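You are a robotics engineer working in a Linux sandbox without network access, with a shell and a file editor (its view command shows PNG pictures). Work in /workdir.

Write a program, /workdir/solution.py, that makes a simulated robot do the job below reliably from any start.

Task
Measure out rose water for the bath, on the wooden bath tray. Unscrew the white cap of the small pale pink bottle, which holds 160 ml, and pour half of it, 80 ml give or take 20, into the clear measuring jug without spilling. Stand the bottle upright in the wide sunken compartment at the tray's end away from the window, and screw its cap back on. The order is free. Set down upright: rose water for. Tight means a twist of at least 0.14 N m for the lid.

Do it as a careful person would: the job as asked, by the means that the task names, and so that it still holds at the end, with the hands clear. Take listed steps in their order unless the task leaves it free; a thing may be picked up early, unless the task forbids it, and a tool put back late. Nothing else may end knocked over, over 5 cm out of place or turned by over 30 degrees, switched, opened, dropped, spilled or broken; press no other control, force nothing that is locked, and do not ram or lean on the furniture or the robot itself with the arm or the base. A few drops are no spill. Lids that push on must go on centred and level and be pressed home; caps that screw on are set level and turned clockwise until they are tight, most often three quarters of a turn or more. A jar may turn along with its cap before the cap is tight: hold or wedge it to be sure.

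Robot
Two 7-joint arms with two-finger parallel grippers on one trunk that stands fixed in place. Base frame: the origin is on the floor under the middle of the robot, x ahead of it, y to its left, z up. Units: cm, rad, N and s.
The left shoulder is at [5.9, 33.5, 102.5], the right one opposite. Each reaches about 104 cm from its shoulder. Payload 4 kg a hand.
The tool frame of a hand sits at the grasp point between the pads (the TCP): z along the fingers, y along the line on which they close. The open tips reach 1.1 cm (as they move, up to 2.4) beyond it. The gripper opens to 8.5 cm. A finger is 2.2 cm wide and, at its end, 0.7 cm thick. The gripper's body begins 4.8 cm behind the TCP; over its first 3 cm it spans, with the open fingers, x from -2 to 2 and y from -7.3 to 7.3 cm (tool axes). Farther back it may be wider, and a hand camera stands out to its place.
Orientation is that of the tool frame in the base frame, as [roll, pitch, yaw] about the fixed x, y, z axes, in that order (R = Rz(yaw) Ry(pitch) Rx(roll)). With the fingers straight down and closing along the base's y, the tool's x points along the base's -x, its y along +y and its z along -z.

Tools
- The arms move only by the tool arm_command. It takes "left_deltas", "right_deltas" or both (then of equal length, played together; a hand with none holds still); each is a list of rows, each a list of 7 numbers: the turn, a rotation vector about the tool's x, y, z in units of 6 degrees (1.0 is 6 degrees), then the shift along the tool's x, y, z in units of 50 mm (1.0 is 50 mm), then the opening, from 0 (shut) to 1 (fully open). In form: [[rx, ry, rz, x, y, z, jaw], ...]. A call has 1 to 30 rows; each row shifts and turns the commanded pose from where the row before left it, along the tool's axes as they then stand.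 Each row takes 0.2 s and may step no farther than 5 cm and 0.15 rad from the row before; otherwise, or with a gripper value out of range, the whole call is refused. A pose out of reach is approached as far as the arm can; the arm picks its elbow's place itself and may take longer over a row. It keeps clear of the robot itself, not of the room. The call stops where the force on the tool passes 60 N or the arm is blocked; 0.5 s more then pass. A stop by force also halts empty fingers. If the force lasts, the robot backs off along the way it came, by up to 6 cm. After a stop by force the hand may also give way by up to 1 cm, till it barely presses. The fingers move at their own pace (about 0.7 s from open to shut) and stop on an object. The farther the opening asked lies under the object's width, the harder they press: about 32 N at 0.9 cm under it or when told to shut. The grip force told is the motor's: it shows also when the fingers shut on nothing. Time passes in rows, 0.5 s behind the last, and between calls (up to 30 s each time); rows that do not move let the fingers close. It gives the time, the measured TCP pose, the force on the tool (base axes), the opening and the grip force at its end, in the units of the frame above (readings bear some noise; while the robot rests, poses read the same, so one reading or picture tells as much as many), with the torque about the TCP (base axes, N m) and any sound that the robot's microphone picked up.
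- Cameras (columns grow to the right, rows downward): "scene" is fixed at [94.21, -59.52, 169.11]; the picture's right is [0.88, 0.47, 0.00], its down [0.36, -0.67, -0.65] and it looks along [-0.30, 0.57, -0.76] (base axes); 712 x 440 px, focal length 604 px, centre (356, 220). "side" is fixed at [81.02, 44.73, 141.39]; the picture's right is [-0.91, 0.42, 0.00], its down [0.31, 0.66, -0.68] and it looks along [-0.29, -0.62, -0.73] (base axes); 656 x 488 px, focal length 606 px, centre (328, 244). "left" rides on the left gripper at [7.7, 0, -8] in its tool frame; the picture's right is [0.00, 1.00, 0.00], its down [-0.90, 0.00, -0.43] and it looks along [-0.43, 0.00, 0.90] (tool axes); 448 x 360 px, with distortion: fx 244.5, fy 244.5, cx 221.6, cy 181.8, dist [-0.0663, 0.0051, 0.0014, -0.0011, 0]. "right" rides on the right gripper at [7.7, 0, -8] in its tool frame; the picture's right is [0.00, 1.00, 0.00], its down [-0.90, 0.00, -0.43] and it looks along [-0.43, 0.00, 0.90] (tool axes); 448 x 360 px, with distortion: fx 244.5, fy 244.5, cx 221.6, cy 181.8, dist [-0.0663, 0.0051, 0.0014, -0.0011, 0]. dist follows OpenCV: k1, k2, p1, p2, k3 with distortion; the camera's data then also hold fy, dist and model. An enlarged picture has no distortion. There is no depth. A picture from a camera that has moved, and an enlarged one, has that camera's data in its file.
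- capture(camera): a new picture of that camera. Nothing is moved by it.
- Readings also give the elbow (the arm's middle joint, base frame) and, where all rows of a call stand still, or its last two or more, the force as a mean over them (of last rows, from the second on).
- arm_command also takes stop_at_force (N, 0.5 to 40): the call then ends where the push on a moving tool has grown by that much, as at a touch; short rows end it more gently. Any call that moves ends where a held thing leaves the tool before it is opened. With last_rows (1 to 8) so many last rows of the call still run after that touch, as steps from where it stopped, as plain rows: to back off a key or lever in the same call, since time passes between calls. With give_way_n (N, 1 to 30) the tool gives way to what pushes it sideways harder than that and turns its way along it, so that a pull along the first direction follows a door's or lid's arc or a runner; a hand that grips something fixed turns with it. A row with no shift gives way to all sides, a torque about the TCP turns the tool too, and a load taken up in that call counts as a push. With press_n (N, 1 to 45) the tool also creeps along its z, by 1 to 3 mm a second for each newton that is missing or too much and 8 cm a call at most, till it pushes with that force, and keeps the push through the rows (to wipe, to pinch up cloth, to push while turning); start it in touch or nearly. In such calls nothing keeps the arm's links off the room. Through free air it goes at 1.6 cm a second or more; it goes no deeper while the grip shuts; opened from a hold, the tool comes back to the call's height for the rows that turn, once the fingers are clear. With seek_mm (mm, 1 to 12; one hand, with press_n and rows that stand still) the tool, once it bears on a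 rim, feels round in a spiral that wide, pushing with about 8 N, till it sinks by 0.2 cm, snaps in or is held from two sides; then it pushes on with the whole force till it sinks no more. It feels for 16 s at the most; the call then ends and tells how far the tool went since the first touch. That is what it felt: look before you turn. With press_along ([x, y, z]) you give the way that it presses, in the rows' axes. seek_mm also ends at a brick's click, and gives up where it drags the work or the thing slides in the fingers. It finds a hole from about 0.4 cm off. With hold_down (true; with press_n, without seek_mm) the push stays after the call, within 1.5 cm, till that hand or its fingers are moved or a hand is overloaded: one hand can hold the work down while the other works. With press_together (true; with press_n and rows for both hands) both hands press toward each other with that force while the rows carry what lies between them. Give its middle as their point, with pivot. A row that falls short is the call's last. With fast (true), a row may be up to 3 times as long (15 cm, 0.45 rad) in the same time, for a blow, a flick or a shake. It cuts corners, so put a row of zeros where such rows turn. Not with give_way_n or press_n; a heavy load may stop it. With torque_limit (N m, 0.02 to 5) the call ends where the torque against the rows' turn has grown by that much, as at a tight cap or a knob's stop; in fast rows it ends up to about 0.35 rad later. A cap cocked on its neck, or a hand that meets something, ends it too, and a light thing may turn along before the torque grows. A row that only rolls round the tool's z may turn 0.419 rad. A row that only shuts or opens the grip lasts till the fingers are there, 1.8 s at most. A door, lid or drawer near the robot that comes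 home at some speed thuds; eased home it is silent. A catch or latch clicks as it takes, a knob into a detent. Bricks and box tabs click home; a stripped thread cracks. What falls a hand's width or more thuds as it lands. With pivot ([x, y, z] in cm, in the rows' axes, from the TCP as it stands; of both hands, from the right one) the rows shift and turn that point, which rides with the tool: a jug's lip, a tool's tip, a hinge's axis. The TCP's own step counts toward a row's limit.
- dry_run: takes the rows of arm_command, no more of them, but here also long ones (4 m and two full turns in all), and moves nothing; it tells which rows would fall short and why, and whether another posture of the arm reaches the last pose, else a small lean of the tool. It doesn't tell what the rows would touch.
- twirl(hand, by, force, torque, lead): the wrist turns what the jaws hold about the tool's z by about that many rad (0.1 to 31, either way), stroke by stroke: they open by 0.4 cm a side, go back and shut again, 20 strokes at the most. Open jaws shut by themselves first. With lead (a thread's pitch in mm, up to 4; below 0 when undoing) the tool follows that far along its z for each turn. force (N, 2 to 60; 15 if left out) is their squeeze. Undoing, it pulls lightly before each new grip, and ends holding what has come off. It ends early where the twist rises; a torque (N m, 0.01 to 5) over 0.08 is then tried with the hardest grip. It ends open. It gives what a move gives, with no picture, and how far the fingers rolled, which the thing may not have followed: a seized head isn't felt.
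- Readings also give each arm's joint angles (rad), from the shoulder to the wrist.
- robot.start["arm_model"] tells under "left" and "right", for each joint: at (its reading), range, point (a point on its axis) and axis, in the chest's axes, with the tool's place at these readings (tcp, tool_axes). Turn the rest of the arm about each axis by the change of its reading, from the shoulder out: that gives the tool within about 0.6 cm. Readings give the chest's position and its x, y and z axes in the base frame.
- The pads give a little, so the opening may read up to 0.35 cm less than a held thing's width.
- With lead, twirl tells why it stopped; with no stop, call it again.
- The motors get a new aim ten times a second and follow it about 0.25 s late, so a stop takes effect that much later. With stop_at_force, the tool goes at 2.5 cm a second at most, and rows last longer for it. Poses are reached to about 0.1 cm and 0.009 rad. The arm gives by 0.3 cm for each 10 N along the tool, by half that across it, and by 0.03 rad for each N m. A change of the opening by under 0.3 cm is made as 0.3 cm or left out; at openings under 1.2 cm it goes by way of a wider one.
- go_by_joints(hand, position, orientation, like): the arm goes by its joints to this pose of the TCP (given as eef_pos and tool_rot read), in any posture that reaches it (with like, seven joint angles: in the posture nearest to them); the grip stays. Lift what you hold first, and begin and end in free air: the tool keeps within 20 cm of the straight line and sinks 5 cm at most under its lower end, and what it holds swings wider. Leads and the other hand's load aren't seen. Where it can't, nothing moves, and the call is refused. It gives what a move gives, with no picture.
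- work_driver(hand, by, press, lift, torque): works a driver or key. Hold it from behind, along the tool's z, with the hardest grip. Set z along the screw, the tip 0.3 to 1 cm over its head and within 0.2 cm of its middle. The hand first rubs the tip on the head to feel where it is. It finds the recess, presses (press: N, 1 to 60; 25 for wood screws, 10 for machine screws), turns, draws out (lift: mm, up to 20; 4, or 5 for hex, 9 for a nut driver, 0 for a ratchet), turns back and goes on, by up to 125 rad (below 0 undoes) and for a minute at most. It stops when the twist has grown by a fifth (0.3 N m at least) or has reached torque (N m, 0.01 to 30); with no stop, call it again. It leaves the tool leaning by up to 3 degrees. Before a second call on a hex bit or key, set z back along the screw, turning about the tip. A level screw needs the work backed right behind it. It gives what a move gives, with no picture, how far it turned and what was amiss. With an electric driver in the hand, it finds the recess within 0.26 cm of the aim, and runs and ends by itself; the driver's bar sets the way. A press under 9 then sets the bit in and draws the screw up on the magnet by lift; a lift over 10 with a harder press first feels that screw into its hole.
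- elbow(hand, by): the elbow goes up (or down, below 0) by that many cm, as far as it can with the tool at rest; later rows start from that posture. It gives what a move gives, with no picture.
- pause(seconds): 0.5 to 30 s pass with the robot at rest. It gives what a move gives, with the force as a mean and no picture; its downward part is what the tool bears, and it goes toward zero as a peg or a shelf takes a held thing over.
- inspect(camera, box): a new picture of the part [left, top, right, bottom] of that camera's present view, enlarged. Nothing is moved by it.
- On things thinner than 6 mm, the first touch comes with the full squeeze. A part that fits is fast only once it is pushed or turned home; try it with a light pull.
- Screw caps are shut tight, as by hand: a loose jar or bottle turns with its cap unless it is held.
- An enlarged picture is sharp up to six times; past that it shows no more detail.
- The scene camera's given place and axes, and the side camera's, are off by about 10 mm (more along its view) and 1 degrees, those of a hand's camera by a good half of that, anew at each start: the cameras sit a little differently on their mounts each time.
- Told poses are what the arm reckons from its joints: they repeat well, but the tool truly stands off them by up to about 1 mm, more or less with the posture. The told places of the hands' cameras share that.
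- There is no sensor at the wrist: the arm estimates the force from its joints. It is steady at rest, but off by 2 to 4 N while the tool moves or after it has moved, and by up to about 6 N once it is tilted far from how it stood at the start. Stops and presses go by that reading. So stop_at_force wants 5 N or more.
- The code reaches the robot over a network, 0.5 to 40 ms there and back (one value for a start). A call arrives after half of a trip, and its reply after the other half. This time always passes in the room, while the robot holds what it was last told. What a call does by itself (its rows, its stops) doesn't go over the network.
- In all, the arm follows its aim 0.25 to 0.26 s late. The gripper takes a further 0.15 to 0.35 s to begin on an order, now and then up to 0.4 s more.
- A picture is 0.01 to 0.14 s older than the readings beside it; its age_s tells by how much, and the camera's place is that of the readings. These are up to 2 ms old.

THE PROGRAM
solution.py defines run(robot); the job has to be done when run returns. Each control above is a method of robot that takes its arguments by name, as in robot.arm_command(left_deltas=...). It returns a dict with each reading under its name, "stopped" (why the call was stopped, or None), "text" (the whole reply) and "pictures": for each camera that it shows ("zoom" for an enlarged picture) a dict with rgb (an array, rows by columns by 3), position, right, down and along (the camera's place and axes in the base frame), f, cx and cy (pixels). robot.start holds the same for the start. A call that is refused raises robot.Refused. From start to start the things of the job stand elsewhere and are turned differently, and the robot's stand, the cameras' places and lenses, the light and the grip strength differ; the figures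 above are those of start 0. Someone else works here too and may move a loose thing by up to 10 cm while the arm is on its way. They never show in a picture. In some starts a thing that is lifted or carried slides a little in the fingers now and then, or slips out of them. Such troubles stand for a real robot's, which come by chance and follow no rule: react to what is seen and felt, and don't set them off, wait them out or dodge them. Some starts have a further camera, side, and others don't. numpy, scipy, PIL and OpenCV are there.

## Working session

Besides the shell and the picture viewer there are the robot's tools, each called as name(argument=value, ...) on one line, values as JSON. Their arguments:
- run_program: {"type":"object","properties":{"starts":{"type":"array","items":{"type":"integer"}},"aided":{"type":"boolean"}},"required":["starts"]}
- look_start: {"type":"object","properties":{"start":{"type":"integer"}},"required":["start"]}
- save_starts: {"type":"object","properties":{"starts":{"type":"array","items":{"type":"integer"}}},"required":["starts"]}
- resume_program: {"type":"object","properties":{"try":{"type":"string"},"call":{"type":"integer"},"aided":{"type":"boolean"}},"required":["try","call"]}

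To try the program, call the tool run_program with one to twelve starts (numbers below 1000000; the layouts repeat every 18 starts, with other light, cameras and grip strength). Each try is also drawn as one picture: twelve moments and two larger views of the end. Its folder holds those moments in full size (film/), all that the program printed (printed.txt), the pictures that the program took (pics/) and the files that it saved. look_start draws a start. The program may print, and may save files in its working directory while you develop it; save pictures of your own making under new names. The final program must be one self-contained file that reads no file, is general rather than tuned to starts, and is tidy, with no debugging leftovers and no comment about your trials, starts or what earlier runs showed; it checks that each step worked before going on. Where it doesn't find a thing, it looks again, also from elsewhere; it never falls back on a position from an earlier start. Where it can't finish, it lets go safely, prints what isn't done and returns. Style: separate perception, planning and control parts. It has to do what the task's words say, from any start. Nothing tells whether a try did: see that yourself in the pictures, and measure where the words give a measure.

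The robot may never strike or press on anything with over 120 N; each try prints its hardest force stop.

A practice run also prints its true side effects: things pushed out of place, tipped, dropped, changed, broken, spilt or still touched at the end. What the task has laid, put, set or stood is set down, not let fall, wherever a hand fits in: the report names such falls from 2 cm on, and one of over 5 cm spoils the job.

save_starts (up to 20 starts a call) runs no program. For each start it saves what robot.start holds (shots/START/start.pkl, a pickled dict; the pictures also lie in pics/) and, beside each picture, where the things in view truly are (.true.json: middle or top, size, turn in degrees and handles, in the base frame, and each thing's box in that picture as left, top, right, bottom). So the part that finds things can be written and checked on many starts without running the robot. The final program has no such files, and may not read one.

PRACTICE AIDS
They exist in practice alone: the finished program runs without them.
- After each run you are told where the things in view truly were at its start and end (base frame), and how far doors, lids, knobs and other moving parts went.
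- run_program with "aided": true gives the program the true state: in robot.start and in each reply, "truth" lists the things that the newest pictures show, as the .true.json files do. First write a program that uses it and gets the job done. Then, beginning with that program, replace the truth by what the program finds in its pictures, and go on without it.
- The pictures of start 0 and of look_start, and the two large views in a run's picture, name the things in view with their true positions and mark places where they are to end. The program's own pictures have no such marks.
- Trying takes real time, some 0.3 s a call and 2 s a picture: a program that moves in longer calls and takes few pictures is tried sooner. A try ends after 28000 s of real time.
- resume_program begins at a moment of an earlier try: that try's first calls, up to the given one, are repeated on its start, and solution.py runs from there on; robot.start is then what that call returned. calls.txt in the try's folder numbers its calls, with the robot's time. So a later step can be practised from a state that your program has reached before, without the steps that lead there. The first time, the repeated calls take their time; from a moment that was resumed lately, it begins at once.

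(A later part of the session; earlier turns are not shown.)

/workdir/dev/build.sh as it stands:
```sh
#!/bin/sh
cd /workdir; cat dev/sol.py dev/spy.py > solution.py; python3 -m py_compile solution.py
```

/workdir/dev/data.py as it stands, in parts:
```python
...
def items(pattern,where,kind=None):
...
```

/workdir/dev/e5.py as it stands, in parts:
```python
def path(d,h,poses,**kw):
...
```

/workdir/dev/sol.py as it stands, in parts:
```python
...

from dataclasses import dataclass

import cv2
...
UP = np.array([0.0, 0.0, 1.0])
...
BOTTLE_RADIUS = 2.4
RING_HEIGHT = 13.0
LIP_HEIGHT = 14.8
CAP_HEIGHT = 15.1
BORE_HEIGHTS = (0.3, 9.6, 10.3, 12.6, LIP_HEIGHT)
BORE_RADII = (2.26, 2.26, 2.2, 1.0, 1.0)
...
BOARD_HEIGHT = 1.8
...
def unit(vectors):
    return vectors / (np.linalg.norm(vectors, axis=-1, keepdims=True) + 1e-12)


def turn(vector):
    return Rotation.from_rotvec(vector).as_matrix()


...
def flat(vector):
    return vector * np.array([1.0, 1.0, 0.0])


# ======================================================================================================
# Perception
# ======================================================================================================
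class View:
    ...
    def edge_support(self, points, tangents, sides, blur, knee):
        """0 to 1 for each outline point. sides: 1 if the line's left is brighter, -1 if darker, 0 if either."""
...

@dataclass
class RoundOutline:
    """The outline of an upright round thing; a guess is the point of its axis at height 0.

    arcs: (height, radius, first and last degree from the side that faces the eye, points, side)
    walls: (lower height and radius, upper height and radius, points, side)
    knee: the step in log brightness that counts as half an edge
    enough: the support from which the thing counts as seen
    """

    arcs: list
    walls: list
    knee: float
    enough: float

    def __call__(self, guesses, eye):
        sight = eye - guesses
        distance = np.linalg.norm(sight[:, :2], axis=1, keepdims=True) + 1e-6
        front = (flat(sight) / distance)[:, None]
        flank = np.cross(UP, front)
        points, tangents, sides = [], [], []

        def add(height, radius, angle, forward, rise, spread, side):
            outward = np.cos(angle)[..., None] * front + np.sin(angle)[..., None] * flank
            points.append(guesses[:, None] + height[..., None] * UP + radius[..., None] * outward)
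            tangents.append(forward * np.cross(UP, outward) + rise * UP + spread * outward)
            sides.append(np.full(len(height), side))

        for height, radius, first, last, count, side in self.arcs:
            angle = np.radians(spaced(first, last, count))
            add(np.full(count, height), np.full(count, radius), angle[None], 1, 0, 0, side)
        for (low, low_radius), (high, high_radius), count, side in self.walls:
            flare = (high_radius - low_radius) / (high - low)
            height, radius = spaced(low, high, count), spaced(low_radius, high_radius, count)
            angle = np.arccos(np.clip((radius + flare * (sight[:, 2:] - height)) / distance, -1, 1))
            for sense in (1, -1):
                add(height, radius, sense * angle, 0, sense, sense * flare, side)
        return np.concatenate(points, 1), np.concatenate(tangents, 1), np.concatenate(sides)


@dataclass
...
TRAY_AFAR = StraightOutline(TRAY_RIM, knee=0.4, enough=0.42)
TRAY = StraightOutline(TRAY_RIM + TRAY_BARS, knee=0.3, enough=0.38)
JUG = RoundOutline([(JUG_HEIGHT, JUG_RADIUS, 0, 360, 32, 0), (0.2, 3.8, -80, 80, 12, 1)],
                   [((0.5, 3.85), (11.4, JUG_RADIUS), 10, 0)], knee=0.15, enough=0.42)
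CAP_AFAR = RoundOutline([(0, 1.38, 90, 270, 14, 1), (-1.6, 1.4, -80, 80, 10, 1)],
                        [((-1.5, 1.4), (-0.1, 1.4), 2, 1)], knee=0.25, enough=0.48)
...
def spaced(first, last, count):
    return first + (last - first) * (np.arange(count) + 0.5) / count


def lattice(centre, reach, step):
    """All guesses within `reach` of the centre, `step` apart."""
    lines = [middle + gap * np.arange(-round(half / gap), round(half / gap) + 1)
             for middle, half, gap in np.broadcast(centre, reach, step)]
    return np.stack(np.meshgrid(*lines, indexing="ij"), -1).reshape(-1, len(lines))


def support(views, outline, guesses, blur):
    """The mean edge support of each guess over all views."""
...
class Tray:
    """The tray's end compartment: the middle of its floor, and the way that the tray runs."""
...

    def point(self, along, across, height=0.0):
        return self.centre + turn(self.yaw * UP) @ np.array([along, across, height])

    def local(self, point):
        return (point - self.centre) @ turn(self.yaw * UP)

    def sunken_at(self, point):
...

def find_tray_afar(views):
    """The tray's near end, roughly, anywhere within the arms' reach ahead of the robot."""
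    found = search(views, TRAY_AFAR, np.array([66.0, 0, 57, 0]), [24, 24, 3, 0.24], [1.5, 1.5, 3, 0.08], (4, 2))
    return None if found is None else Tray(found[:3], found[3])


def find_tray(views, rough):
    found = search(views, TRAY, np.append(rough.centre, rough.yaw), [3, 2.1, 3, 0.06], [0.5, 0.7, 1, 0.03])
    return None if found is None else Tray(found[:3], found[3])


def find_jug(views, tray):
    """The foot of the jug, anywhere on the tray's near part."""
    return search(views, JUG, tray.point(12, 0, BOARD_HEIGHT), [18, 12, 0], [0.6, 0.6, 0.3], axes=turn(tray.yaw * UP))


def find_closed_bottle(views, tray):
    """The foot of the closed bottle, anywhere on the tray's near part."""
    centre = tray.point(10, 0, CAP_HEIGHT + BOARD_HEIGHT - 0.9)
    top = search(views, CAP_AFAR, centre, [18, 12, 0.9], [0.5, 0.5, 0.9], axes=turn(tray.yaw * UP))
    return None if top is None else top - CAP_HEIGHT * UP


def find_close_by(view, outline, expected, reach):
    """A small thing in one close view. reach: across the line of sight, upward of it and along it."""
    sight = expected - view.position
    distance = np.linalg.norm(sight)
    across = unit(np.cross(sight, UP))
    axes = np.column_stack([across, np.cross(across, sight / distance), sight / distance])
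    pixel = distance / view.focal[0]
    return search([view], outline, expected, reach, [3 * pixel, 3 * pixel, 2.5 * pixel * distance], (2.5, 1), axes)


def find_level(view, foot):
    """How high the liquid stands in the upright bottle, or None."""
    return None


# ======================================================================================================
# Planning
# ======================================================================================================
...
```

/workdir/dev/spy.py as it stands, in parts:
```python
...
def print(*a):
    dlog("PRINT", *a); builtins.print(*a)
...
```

View /tmp/v.png

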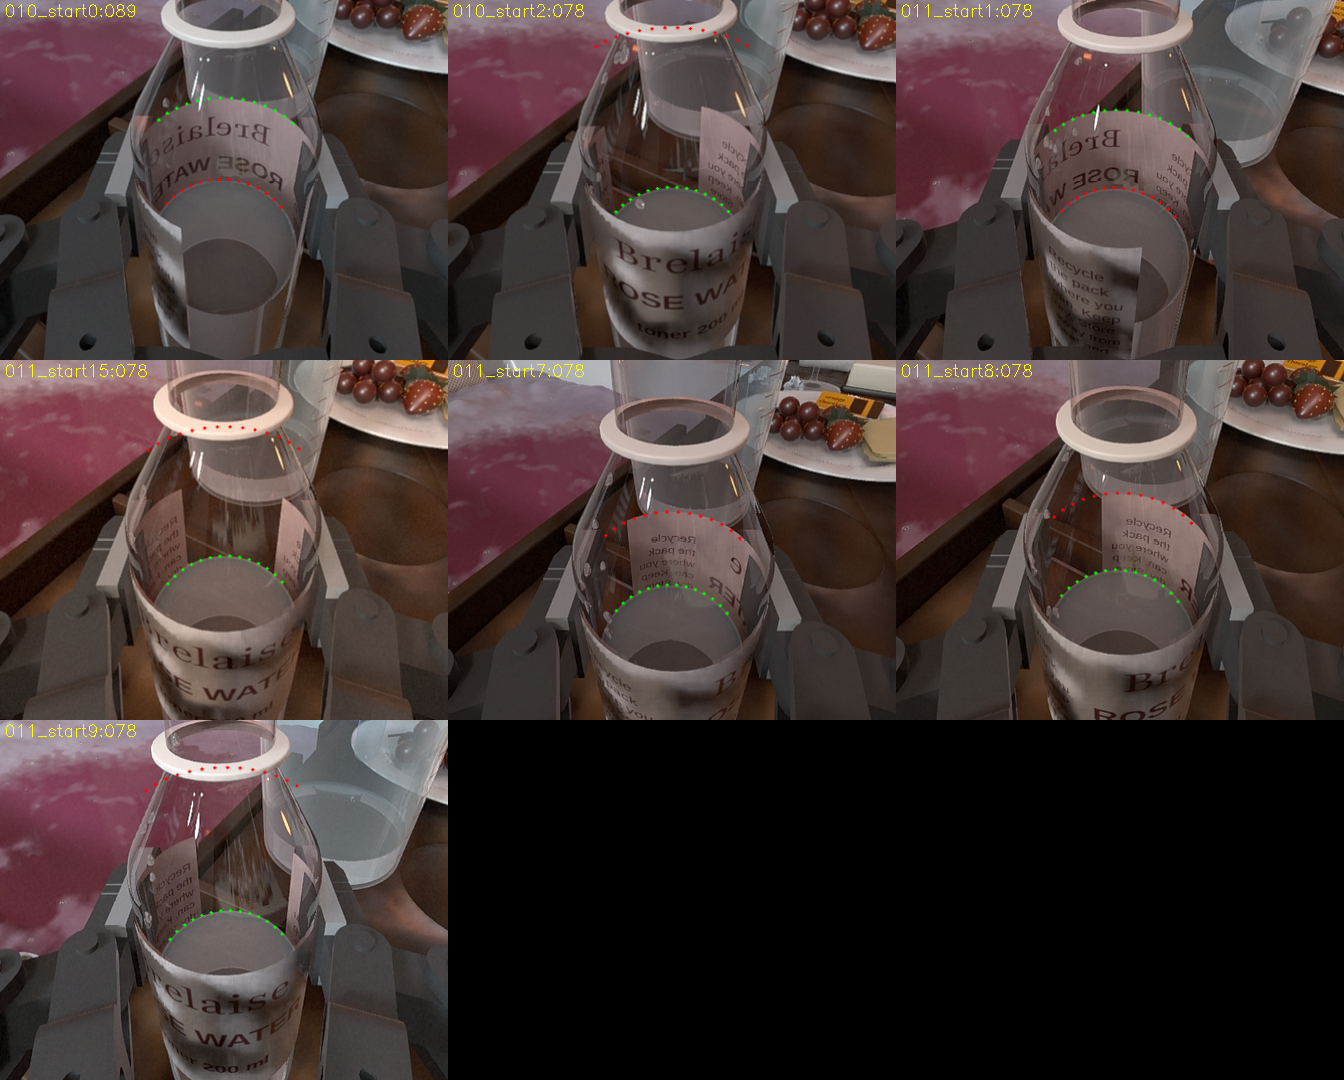

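```bash
cd /workdir; cat > /tmp/t6.py <<'E'
import sys; sys.path.insert(0,'/workdir/dev')
from data import *
print('level')
for d in items('01[01]_*','read_amount>zoom'):
    v=d['view'];foot=d['foot']
    hs=np.arange(1.5,11.8,0.05)
    sc=np.array([support([v],RoundOutline([(0,np.interp(h,BORE_HEIGHTS,BORE_RADII),125,235,40,0)],[],0.08,0),(foot+h*UP)[None],1.5)[0] for h in hs])
    s2=np.array([sc[i]-sc[i-28:i-6].mean() if i>=30 else -1 for i in range(len(hs))])
    pk=[i for i in range(1,len(hs)-1) if s2[i]==s2[max(0,i-8):i+9].max()]
    pk.sort(key=lambda i:-s2[i])
    print(d['name'],[(round(hs[i],2).item(),round(s2[i],2).item()) for i in pk[:4]])
ring=[(-0.1, 1.39, -85, 85, 20, 1), (0.05, 1.39, 85, 125, 4, 1), (0.05, 1.39, -125, -85, 4, 1),(0.1, 1.13, -75, 75, 12, -1)]
ring0=[(-0.1, 1.39, -85, 85, 20, 0), (0.05, 1.39, 85, 125, 4, 0), (0.05, 1.39, -125, -85, 4, 0),(0.1, 1.13, -75, 75, 12, 0)]
V={'ring':RoundOutline(ring,[],0.15,-1),
 'ring0':RoundOutline(ring0,[],0.15,-1),
 'neck':RoundOutline(ring,[((0.3,1.1),(1.7,1.1),4,0),((-2.5,2.3),(-0.5,1.22),6,0)],0.12,-1),
 'neck0':RoundOutline(ring0+[(1.8,1.08,0,360,10,0)],[((0.3,1.1),(1.7,1.1),4,0),((-2.5,2.3),(-0.5,1.22),6,0)],0.12,-1)}
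for d in items('01[01]_*','find>look'):
    T=d['T']
    if d['side']!='right' or 'rose water bottle' not in T: continue
    b=T['rose water bottle']
    if 'lid' in T and np.linalg.norm(np.array(T['lid']['centre'])-b['centre'])<7.5: continue
    if 'lid' not in T and 'pour' not in d['where']: continue
    true=np.array(b['centre'])+5.6*UP; v=d['view']
    out=''
    for k,O in V.items():
        g=find_close_by(v,O,true,[.3,.3,.6]); s=support([v],O,g[None],1)[0]
        e=true-2.0*UP
        w=find_close_by(v,O,e,[1.2,4,3]); sw=support([v],O,w[None],1)[0]
        out+=f' | {k} {np.linalg.norm(g-true):.2f} {s:.2f} wide {np.linalg.norm(w-true):.1f} {sw:.2f}'
    print(d['name'],d['where'][-45:-23],out)
E
python3 /tmp/t6.py
```

```text
level
010_start0:023 [(10.45, 0.65), (8.25, 0.17), (5.55, 0.15), (3.7, 0.13)]
010_start0:089 [(5.25, 0.59), (9.0, 0.56), (11.3, 0.31), (6.5, 0.3)]
010_start2:023 [(10.45, 0.65), (11.65, 0.29), (5.9, 0.23), (7.9, 0.18)]
010_start2:078 [(5.15, 0.7), (11.5, 0.41), (7.7, 0.23), (9.05, 0.14)]
011_start1:023 [(10.45, 0.53), (11.7, 0.2), (8.25, 0.17), (3.7, 0.15)]
011_start1:078 [(8.95, 0.65), (5.35, 0.51), (11.5, 0.38), (4.75, 0.21)]
011_start15:023 [(10.4, 0.61), (4.35, 0.24), (8.35, 0.15), (3.0, 0.03)]
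011_start15:078 [(5.4, 0.73), (10.9, 0.38), (8.25, 0.22), (9.2, 0.14)]
011_start4:023 [(10.5, 0.7), (4.6, 0.2), (3.15, 0.17), (8.45, 0.14)]
011_start7:023 [(10.5, 0.55), (4.3, 0.24), (3.8, 0.21), (8.4, 0.2)]
011_start7:078 [(5.35, 0.58), (8.95, 0.47), (11.05, 0.35), (7.95, 0.09)]
011_start8:023 [(10.45, 0.66), (4.05, 0.17), (8.5, 0.15), (3.0, 0.08)]
011_start8:078 [(5.35, 0.61), (9.0, 0.38), (10.5, 0.22), (11.3, 0.19)]
011_start9:023 [(10.45, 0.65), (3.45, 0.33), (8.3, 0.17), (4.95, 0.16)]
011_start9:078 [(5.2, 0.72), (11.2, 0.37), (8.9, 0.13), (8.0, 0.13)]
010_start0:063   | ring 0.13 0.77 wide 0.1 0.77 | ring0 0.13 0.77 wide 0.1 0.77 | neck 0.23 0.68 wide 0.2 0.68 | neck0 0.09 0.61 wide 0.1 0.61
010_start0:069 t>pour>lift>still_held  | ring 0.22 0.44 wide 0.2 0.44 | ring0 0.74 0.45 wide 0.2 0.47 | neck 0.53 0.46 wide 0.5 0.46 | neck0 0.79 0.43 wide 0.6 0.43
010_start0:072 re_out>pour>still_held  | ring 0.11 0.66 wide 0.1 0.66 | ring0 0.11 0.68 wide 0.1 0.68 | neck 0.20 0.60 wide 0.2 0.60 | neck0 0.20 0.55 wide 0.2 0.55
010_start0:078 re_out>pour>still_held  | ring 0.27 0.58 wide 0.3 0.58 | ring0 0.11 0.62 wide 0.1 0.62 | neck 0.17 0.58 wide 0.2 0.58 | neck0 0.19 0.54 wide 0.2 0.54
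010_start0:083 sure_out>pour>set_down  | ring 0.16 0.78 wide 0.2 0.78 | ring0 0.13 0.78 wide 0.1 0.78 | neck 0.22 0.68 wide 0.2 0.68 | neck0 0.27 0.60 wide 0.2 0.60
010_start0:086 t_down>close_on_bottle  | ring 0.15 0.78 wide 0.2 0.77 | ring0 0.15 0.78 wide 0.2 0.78 | neck 0.29 0.67 wide 0.3 0.67 | neck0 0.27 0.61 wide 0.3 0.61
010_start0:092   | ring 0.21 0.77 wide 0.2 0.77 | ring0 0.21 0.77 wide 0.2 0.77 | neck 0.22 0.68 wide 0.2 0.68 | neck0 0.22 0.62 wide 0.2 0.62
010_start2:052   | ring 0.33 0.76 wide 0.3 0.76 | ring0 0.33 0.76 wide 0.3 0.76 | neck 0.28 0.70 wide 0.3 0.70 | neck0 0.27 0.63 wide 0.3 0.63
010_start2:058 t>pour>lift>still_held  | ring 0.23 0.46 wide 5.4 0.54 | ring0 0.22 0.47 wide 5.4 0.60 | neck 0.21 0.49 wide 0.2 0.49 | neck0 0.21 0.44 wide 5.4 0.45
010_start2:061 re_out>pour>still_held  | ring 0.27 0.66 wide 0.3 0.66 | ring0 0.29 0.68 wide 0.3 0.68 | neck 0.23 0.63 wide 0.2 0.63 | neck0 0.21 0.58 wide 0.2 0.58
010_start2:067 re_out>pour>still_held  | ring 0.24 0.46 wide 5.3 0.53 | ring0 0.24 0.48 wide 5.3 0.57 | neck 0.25 0.52 wide 0.3 0.52 | neck0 0.29 0.47 wide 0.3 0.47
010_start2:072 sure_out>pour>set_down  | ring 0.27 0.77 wide 0.3 0.77 | ring0 0.27 0.77 wide 0.3 0.77 | neck 0.26 0.70 wide 0.3 0.70 | neck0 0.26 0.63 wide 0.2 0.63
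010_start2:075 t_down>close_on_bottle  | ring 0.31 0.76 wide 0.3 0.76 | ring0 0.31 0.76 wide 0.3 0.76 | neck 0.31 0.68 wide 0.3 0.68 | neck0 0.32 0.62 wide 0.3 0.62
010_start2:081   | ring 0.33 0.75 wide 0.3 0.75 | ring0 0.34 0.76 wide 0.3 0.76 | neck 0.31 0.68 wide 0.3 0.68 | neck0 0.30 0.61 wide 0.3 0.61
011_start1:052   | ring 0.48 0.67 wide 0.5 0.67 | ring0 0.48 0.70 wide 0.5 0.70 | neck 0.60 0.64 wide 0.6 0.64 | neck0 0.43 0.57 wide 0.5 0.57
011_start1:058 t>pour>lift>still_held  | ring 0.51 0.45 wide 0.5 0.45 | ring0 0.53 0.47 wide 0.5 0.47 | neck 0.66 0.50 wide 0.7 0.50 | neck0 0.68 0.44 wide 0.7 0.44
011_start1:061 re_out>pour>still_held  | ring 0.47 0.68 wide 0.5 0.68 | ring0 0.47 0.69 wide 0.5 0.69 | neck 0.52 0.65 wide 0.5 0.65 | neck0 0.52 0.57 wide 0.5 0.57
011_start1:067 re_out>pour>still_held  | ring 0.44 0.47 wide 0.4 0.47 | ring0 0.47 0.49 wide 0.5 0.49 | neck 0.50 0.48 wide 0.5 0.48 | neck0 0.47 0.44 wide 0.5 0.44
011_start1:072 sure_out>pour>set_down  | ring 0.46 0.71 wide 0.5 0.71 | ring0 0.49 0.72 wide 0.4 0.72 | neck 0.44 0.64 wide 0.4 0.64 | neck0 0.46 0.57 wide 0.5 0.57
011_start1:075 t_down>close_on_bottle  | ring 0.45 0.69 wide 0.5 0.69 | ring0 0.45 0.71 wide 0.5 0.71 | neck 0.45 0.63 wide 0.4 0.63 | neck0 0.50 0.58 wide 0.5 0.58
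011_start1:081   | ring 0.45 0.69 wide 0.4 0.69 | ring0 0.45 0.71 wide 0.4 0.71 | neck 0.47 0.63 wide 0.5 0.63 | neck0 0.49 0.57 wide 0.5 0.57
011_start15:052   | ring 0.20 0.80 wide 0.2 0.80 | ring0 0.20 0.80 wide 0.2 0.80 | neck 0.32 0.71 wide 0.3 0.71 | neck0 0.34 0.62 wide 0.3 0.62
011_start15:058 t>pour>lift>still_held  | ring 0.33 0.54 wide 0.3 0.54 | ring0 0.23 0.58 wide 0.2 0.58 | neck 0.33 0.55 wide 0.3 0.55 | neck0 0.29 0.51 wide 0.4 0.50
011_start15:061 re_out>pour>still_held  | ring 0.23 0.59 wide 0.2 0.59 | ring0 0.22 0.60 wide 0.2 0.60 | neck 0.86 0.50 wide 0.9 0.50 | neck0 0.52 0.46 wide 0.9 0.47
011_start15:067 re_out>pour>still_held  | ring 1.34 0.46 wide 1.3 0.46 | ring0 0.27 0.58 wide 1.3 0.46 | neck 0.37 0.55 wide 0.4 0.55 | neck0 0.30 0.52 wide 0.3 0.52
011_start15:072 sure_out>pour>set_down  | ring 0.12 0.79 wide 0.1 0.79 | ring0 0.12 0.79 wide 0.1 0.79 | neck 0.15 0.69 wide 0.2 0.69 | neck0 0.11 0.61 wide 0.1 0.61
011_start15:075 t_down>close_on_bottle  | ring 0.13 0.79 wide 0.1 0.79 | ring0 0.12 0.79 wide 0.1 0.79 | neck 0.12 0.69 wide 0.1 0.69 | neck0 0.13 0.60 wide 0.2 0.60
011_start15:081   | ring 0.20 0.79 wide 0.2 0.79 | ring0 0.18 0.79 wide 0.2 0.79 | neck 0.30 0.69 wide 0.3 0.69 | neck0 0.33 0.60 wide 0.3 0.60
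011_start4:052   | ring 0.04 0.77 wide 0.0 0.77 | ring0 0.04 0.77 wide 0.1 0.77 | neck 0.06 0.69 wide 0.0 0.69 | neck0 0.09 0.62 wide 0.1 0.62
011_start4:058 t>pour>lift>still_held  | ring 0.51 0.46 wide 4.0 0.52 | ring0 0.51 0.52 wide 4.2 0.56 | neck 0.50 0.45 wide 0.5 0.45 | neck0 0.49 0.45 wide 2.1 0.37
011_start4:061 sure_out>pour>set_down  | ring 0.10 0.70 wide 0.1 0.70 | ring0 0.10 0.70 wide 0.1 0.70 | neck 0.25 0.60 wide 0.3 0.60 | neck0 0.19 0.54 wide 0.4 0.54
011_start4:064 t_down>close_on_bottle  | ring 0.61 0.73 wide 0.6 0.73 | ring0 0.61 0.73 wide 0.6 0.73 | neck 0.52 0.65 wide 0.5 0.65 | neck0 0.65 0.58 wide 1.0 0.58
011_start4:069 n>take_bottle>close_in  | ring 3.59 0.47 wide 6.2 0.30 | ring0 9.45 0.63 wide 9.3 0.63 | neck 1.13 0.50 wide 1.1 0.50 | neck0 7.75 0.52 wide 5.2 0.39
011_start7:052   | ring 0.21 0.76 wide 0.2 0.76 | ring0 0.20 0.76 wide 0.2 0.76 | neck 0.26 0.72 wide 0.3 0.72 | neck0 0.27 0.66 wide 0.3 0.66
011_start7:058 t>pour>lift>still_held  | ring 0.25 0.55 wide 0.3 0.55 | ring0 0.24 0.57 wide 0.2 0.57 | neck 0.29 0.54 wide 0.3 0.54 | neck0 0.26 0.49 wide 0.2 0.49
011_start7:061 re_out>pour>still_held  | ring 0.23 0.65 wide 0.2 0.65 | ring0 0.23 0.67 wide 0.2 0.67 | neck 0.26 0.60 wide 0.3 0.60 | neck0 0.26 0.54 wide 0.3 0.54
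011_start7:067 re_out>pour>still_held  | ring 0.30 0.66 wide 0.3 0.66 | ring0 0.39 0.70 wide 0.4 0.70 | neck 0.36 0.62 wide 0.3 0.62 | neck0 0.39 0.57 wide 0.4 0.57
011_start7:072 sure_out>pour>set_down  | ring 0.24 0.79 wide 0.2 0.79 | ring0 0.24 0.79 wide 0.2 0.79 | neck 0.31 0.70 wide 0.3 0.70 | neck0 0.31 0.62 wide 0.3 0.62
011_start7:075 t_down>close_on_bottle  | ring 0.22 0.75 wide 0.2 0.75 | ring0 0.22 0.75 wide 0.2 0.75 | neck 0.26 0.68 wide 0.3 0.68 | neck0 0.26 0.62 wide 0.3 0.61
011_start7:081   | ring 0.25 0.74 wide 0.2 0.74 | ring0 0.22 0.74 wide 0.2 0.74 | neck 0.29 0.69 wide 0.3 0.69 | neck0 0.29 0.62 wide 0.3 0.62
011_start8:052   | ring 0.06 0.80 wide 0.1 0.80 | ring0 0.06 0.80 wide 0.1 0.80 | neck 0.06 0.70 wide 0.2 0.70 | neck0 0.06 0.62 wide 0.1 0.62
011_start8:058 t>pour>lift>still_held  | ring 0.07 0.64 wide 0.1 0.64 | ring0 0.09 0.68 wide 0.1 0.68 | neck 0.15 0.59 wide 0.1 0.59 | neck0 0.76 0.50 wide 0.1 0.55
011_start8:061 re_out>pour>still_held  | ring 0.15 0.59 wide 0.1 0.59 | ring0 0.06 0.62 wide 0.1 0.62 | neck 0.52 0.53 wide 0.2 0.54 | neck0 0.18 0.52 wide 0.2 0.52
011_start8:067 re_out>pour>still_held  | ring 0.09 0.64 wide 0.1 0.64 | ring0 0.09 0.69 wide 0.1 0.69 | neck 0.17 0.59 wide 0.2 0.59 | neck0 0.17 0.55 wide 0.2 0.55
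011_start8:072 sure_out>pour>set_down  | ring 0.07 0.77 wide 0.1 0.77 | ring0 0.07 0.77 wide 0.1 0.77 | neck 0.18 0.70 wide 0.2 0.70 | neck0 0.21 0.62 wide 0.2 0.62
011_start8:075 t_down>close_on_bottle  | ring 0.09 0.80 wide 0.1 0.80 | ring0 0.09 0.80 wide 0.1 0.80 | neck 0.11 0.68 wide 0.1 0.68 | neck0 0.12 0.60 wide 0.1 0.60
011_start8:081   | ring 0.09 0.80 wide 0.1 0.80 | ring0 0.09 0.80 wide 0.1 0.80 | neck 0.11 0.68 wide 0.1 0.68 | neck0 0.13 0.60 wide 0.1 0.60
011_start9:052   | ring 0.84 0.66 wide 0.8 0.66 | ring0 0.84 0.66 wide 0.8 0.66 | neck 0.69 0.57 wide 0.7 0.57 | neck0 0.83 0.53 wide 0.8 0.53
011_start9:058 t>pour>lift>still_held  | ring 0.38 0.45 wide 1.4 0.41 | ring0 0.47 0.49 wide 3.4 0.43 | neck 0.39 0.46 wide 1.3 0.40 | neck0 0.65 0.43 wide 0.7 0.43
011_start9:061 re_out>pour>still_held  | ring 0.35 0.57 wide 0.4 0.57 | ring0 0.35 0.61 wide 0.4 0.61 | neck 0.36 0.54 wide 0.4 0.54 | neck0 0.38 0.50 wide 0.4 0.50
011_start9:067 re_out>pour>still_held  | ring 0.34 0.46 wide 1.5 0.41 | ring0 0.67 0.49 wide 0.4 0.51 | neck 0.38 0.48 wide 0.4 0.47 | neck0 0.33 0.47 wide 0.4 0.44
011_start9:072 sure_out>pour>set_down  | ring 0.31 0.75 wide 0.3 0.75 | ring0 0.31 0.76 wide 0.3 0.76 | neck 0.35 0.68 wide 0.3 0.68 | neck0 0.29 0.60 wide 0.3 0.60
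011_start9:075 t_down>close_on_bottle  | ring 0.34 0.72 wide 0.3 0.72 | ring0 0.32 0.73 wide 0.3 0.73 | neck 0.33 0.67 wide 0.3 0.67 | neck0 0.34 0.62 wide 0.3 0.62
011_start9:081   | ring 0.53 0.66 wide 0.5 0.66 | ring0 0.50 0.67 wide 0.5 0.67 | neck 0.89 0.55 wide 0.4 0.57 | neck0 0.89 0.52 wide 0.9 0.52
```

```bash
cd /workdir && python3 - <<'E'
s=open('dev/sol.py').read()
a=s.index("@dataclass\nclass RoundOutline"); b=s.index("@dataclass\nclass StraightOutline")
s=s[:a]+'''@dataclass
class RoundOutline:
    """The outline of a round thing; a guess is the point of its axis at height 0.

    arcs: (height, radius, first and last degree from the side that faces the eye, points, side)
    walls: (lower height and radius, upper height and radius, points, side)
    knee: the step in log brightness that counts as half an edge
    enough: the support from which the thing counts as seen
    lean: the turn from upright to how it stands
    """

    arcs: list
    walls: list
    knee: float
    enough: float
    lean: np.ndarray = field(default_factory=lambda: np.eye(3))

    def __call__(self, guesses, eye):
        sight = (eye - guesses) @ self.lean
        distance = np.linalg.norm(sight[:, :2], axis=1, keepdims=True) + 1e-6
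        front = (flat(sight) / distance)[:, None]
        flank = np.cross(UP, front)
        points, tangents, sides = [], [], []

        def add(height, radius, angle, forward, rise, spread, side):
            outward = np.cos(angle)[..., None] * front + np.sin(angle)[..., None] * flank
            points.append(height[..., None] * UP + radius[..., None] * outward)
            tangents.append(forward * np.cross(UP, outward) + rise * UP + spread * outward)
            sides.append(np.full(len(height), side))

        for height, radius, first, last, count, side in self.arcs:
            angle = np.radians(spaced(first, last, count))
            add(np.full(count, height), np.full(count, radius), angle[None], 1, 0, 0, side)
        for (low, low_radius), (high, high_radius), count, side in self.walls:
            flare = (high_radius - low_radius) / (high - low)
            height, radius = spaced(low, high, count), spaced(low_radius, high_radius, count)
            angle = np.arccos(np.clip((radius + flare * (sight[:, 2:] - height)) / distance, -1, 1))
            for sense in (1, -1):
                add(height, radius, sense * angle, 0, sense, sense * flare, side)
        points, tangents = (np.concatenate(vectors, 1) @ self.lean.T for vectors in (points, tangents))
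        return guesses[:, None] + points, tangents, np.concatenate(sides)


'''+s[b:]
s=s.replace("from dataclasses import dataclass\n","from dataclasses import dataclass, field, replace\n")
a=s.index("def lattice("); b=s.index("@dataclass\nclass Tray")
s=s[:a]+'''def lattice(counts):
    """All whole-number points that lie no farther from zero than the counts."""
    lines = [np.arange(-count, count + 1.0) for count in np.floor(np.asarray(counts) + 1e-6)]
    return np.stack(np.meshgrid(*lines, indexing="ij"), -1).reshape(-1, len(lines))


def support(views, outline, guesses, blur):
    """The mean edge support of each guess over all views."""
    scores = np.zeros(len(guesses))
    for first in range(0, len(guesses), 1500):
        part = slice(first, first + 1500)
        for view in views:
            scores[part] += view.edge_support(*outline(guesses[part], view.position), blur, outline.knee).mean(1)
    return scores / len(views)


def search(views, outline, centre, reach, grain, axes, blurs=(2, 1)):
    """The best supported place of an outline in a box, or None if even that is too weak.

    The box has the half sizes `reach` along `axes`. Guesses are spread over it in the steps that are the columns
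    of `grain`; the leading ones then climb to their summits, in a blurred picture first and a sharp one last.
    """
    def score(cells, blur):
        offsets = cells @ grain.T
        inside = (np.abs(offsets) <= np.add(reach, 1e-6)).all(1)
        scores = np.full(len(cells), -1.0)
        scores[inside] = support(views, outline, centre + offsets[inside] @ axes.T, blur)
        return scores

    def climb(cell, size, blur):
        moves = lattice(np.ones(len(cell)))
        for stride in size / np.array([1, 2, 4, 8]):
            for _ in range(8):
                scores = score(cell + stride * moves, blur)
                if scores.max() <= scores[len(moves) // 2]:
                    break
                cell = cell + stride * moves[scores.argmax()]
        return cell, scores.max()

    cells = lattice(np.abs(np.linalg.inv(grain)) @ reach)
    coarse = score(cells, blurs[0])
    summits = []
    while len(summits) < 6 and coarse.max() >= 0:
        cell = cells[coarse.argmax()]
        coarse[(np.abs(cells - cell) <= 2).all(1)] = -1
        summits.append(climb(climb(cell, 0.5, blurs[0])[0], 0.25, blurs[1]))
    cell, best = max(summits, key=lambda summit: summit[1])
    return centre + axes @ grain @ cell if best >= outline.enough else None


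'''+s[b:]
a=s.index("def find_tray_afar("); b=s.index("# ======================================================================================================\n# Planning")
s=s[:a]+'''def find_tray_afar(views):
    """The tray's near end, roughly, anywhere within the arms' reach ahead of the robot."""
    found = search(views, TRAY_AFAR, np.array([66.0, 0, 57, 0]), [24, 24, 4, 0.25],
                   np.diag([1.5, 1.5, 3, 0.08]), np.eye(4), blurs=(4, 2))
    return None if found is None else Tray(found[:3], found[3])


def find_tray(views, rough):
    found = search(views, TRAY, np.append(rough.centre, rough.yaw), [3, 2.1, 3, 0.06],
                   np.diag([0.5, 0.7, 1, 0.03]), np.eye(4))
    return None if found is None else Tray(found[:3], found[3])


def find_jug(views, tray):
    """The foot of the jug, anywhere on the tray's near part."""
    return search(views, JUG, tray.point(12, 0, BOARD_HEIGHT), [18, 12, 0.9], np.diag([0.6, 0.6, 1]), tray.axes)


def find_closed_bottle(views, tray):
    """The foot of the closed bottle, anywhere on the tray's near part."""
    centre = tray.point(10, 0, CAP_HEIGHT + BOARD_HEIGHT / 2)
    top = search(views, CAP_AFAR, centre, [18, 12, 1.5], np.diag([0.5, 0.5, BOARD_HEIGHT / 2]), tray.axes)
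    return None if top is None else top - CAP_HEIGHT * UP


def find_close_by(view, outline, expected, reach):
    """A small thing in one close view; `reach` is how far it may be off: away from the eye, sideways and up."""
    sight = expected - view.position
    distance = np.linalg.norm(sight)
    away = unit(flat(sight))
    axes = np.column_stack([away, np.cross(UP, away), UP])
    along, sideways = sight @ axes / distance, np.array([0.0, 1.0, 0.0])
    fine = 3 * distance / view.focal[0]
    grain = np.column_stack([min(0.7 * fine * distance, 0.6) * along, fine * sideways, fine * np.cross(along, sideways)])
    return search([view], outline, expected, reach, grain, axes, blurs=(2.5, 1))


def find_level(view, foot, highest):
    """How high the liquid stands in the upright bottle, or None: its far edge is an arc with a calm disc under it."""
    heights = np.arange(1.5, highest, 0.05)
    edges = np.array([support([view], RoundOutline([(height, radius, 125, 235, 40, 0)], [], 0.08, 0), foot[None], 1.5)[0]
                      for height, radius in zip(heights, np.interp(heights, BORE_HEIGHTS, BORE_RADII))])
    scores = np.array([edges[i] - edges[i - 28:i - 6].mean() if i >= 28 else 0 for i in range(len(heights))])
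    scores[np.abs(heights - LABEL_TOP) < 0.4] = 0
    return heights[scores.argmax()] if scores.max() > 0.4 else None


'''+s[b:]
s=s.replace('''    def point(self, along, across, height=0.0):
        return self.centre + turn(self.yaw * UP) @ np.array([along, across, height])

    def local(self, point):
        return (point - self.centre) @ turn(self.yaw * UP)
''','''    @property
    def axes(self):
        return turn(self.yaw * UP)

    def point(self, along, across, height=0.0):
        return self.centre + self.axes @ np.array([along, across, height])

    def local(self, point):
        return (point - self.centre) @ self.axes
''')
s=s.replace("RING_HEIGHT = 13.0\n","LABEL_TOP = 9.0\nRING_HEIGHT = 13.0\n")
open('dev/sol.py','w').write(s)
E
cat > /tmp/t7.py <<'E'
import sys; sys.path.insert(0,'/workdir/dev')
from data import *
cap=[(-0.03, 1.35, 95, 265, 16, 0), (-1.6, 1.36, -80, 80, 14, 0)];cw=[((-1.5, 1.38), (-0.15, 1.38), 8, 0)]
caps=[(-0.03, 1.35, 95, 265, 16, 0), (-1.6, 1.36, -80, 80, 14, 1)]
V={'cap':RoundOutline(cap,cw,0.15,-1),'caps':RoundOutline(caps,cw,0.15,-1),
   'cap+ring':RoundOutline(caps+[(-2.2,1.39,-85,85,14,1)],cw,0.15,-1),
   'cap+ring+cone':RoundOutline(caps+[(-2.2,1.39,-85,85,14,1)],cw+[((-4.6,2.3),(-2.6,1.22),4,0)],0.15,-1)}
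R={k:[] for k in V}
for d in items('01[01]_*','find>'):
    T=d['T']
    if d['side']!='right' or 'rose water bottle' not in T or 'lid' not in T: continue
    b=np.array(T['rose water bottle']['centre']); l=np.array(T['lid']['centre'])
    if np.linalg.norm(l-b)>7.3: continue
    ax=unit(l-b) if T['lid']['tilt']>1 else UP
    lean=Rotation.align_vectors([ax],[UP])[0].as_matrix()
    true=l+0.8*ax; v=d['view']
    if int(d['name'][-3:])%3==1: continue
    for k,O in V.items():
        O=replace(O,lean=lean)
        g=find_close_by(v,O,true,[1.5,1.2,0.6]); s=support([v],O,g[None],1)[0]
        side=np.cross(UP,unit(flat(true-v.position)))
        f=max(support([v],O,find_close_by(v,O,true+o,[1.5,1.2,0.6])[None],1)[0] for o in (2*UP,-1.6*UP,2.2*side,-2.2*side))
        R[k].append((d['name'],'zoom' in d['where'],np.linalg.norm(g-true),s,f))
for k,r in R.items():
    for z in (0,1):
        a=np.array([x[2:] for x in r if x[1]==z]); print(k,z,len(a),'err',np.percentile(a[:,0],[50,90,100]),'true',np.percentile(a[:,1],[0,10,50]),'false',np.percentile(a[:,2],[50,90,100]))
E
time python3 /tmp/t7.py
```

```text
cap 0 78 err [0.2  0.46 1.  ] true [0.52 0.58 0.62] false [0.41 0.49 0.56]
cap 1 34 err [0.17 0.28 0.4 ] true [0.55 0.59 0.63] false [0.39 0.48 0.52]
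caps 0 78 err [0.2  0.56 1.07] true [0.52 0.56 0.6 ] false [0.4  0.47 0.5 ]
caps 1 34 err [0.18 0.28 0.4 ] true [0.55 0.58 0.61] false [0.38 0.47 0.5 ]
cap+ring 0 78 err [0.26 0.62 0.96] true [0.45 0.52 0.55] false [0.33 0.4  0.43]
cap+ring 1 34 err [0.21 0.73 1.21] true [0.45 0.48 0.5 ] false [0.31 0.39 0.41]
cap+ring+cone 0 78 err [0.25 0.63 1.13] true [0.48 0.51 0.54] false [0.33 0.41 0.43]
cap+ring+cone 1 34 err [0.21 0.65 1.21] true [0.42 0.43 0.48] false [0.31 0.39 0.4 ]
real	5m38.938s
user	5m30.586s
sys	0m8.350s
```

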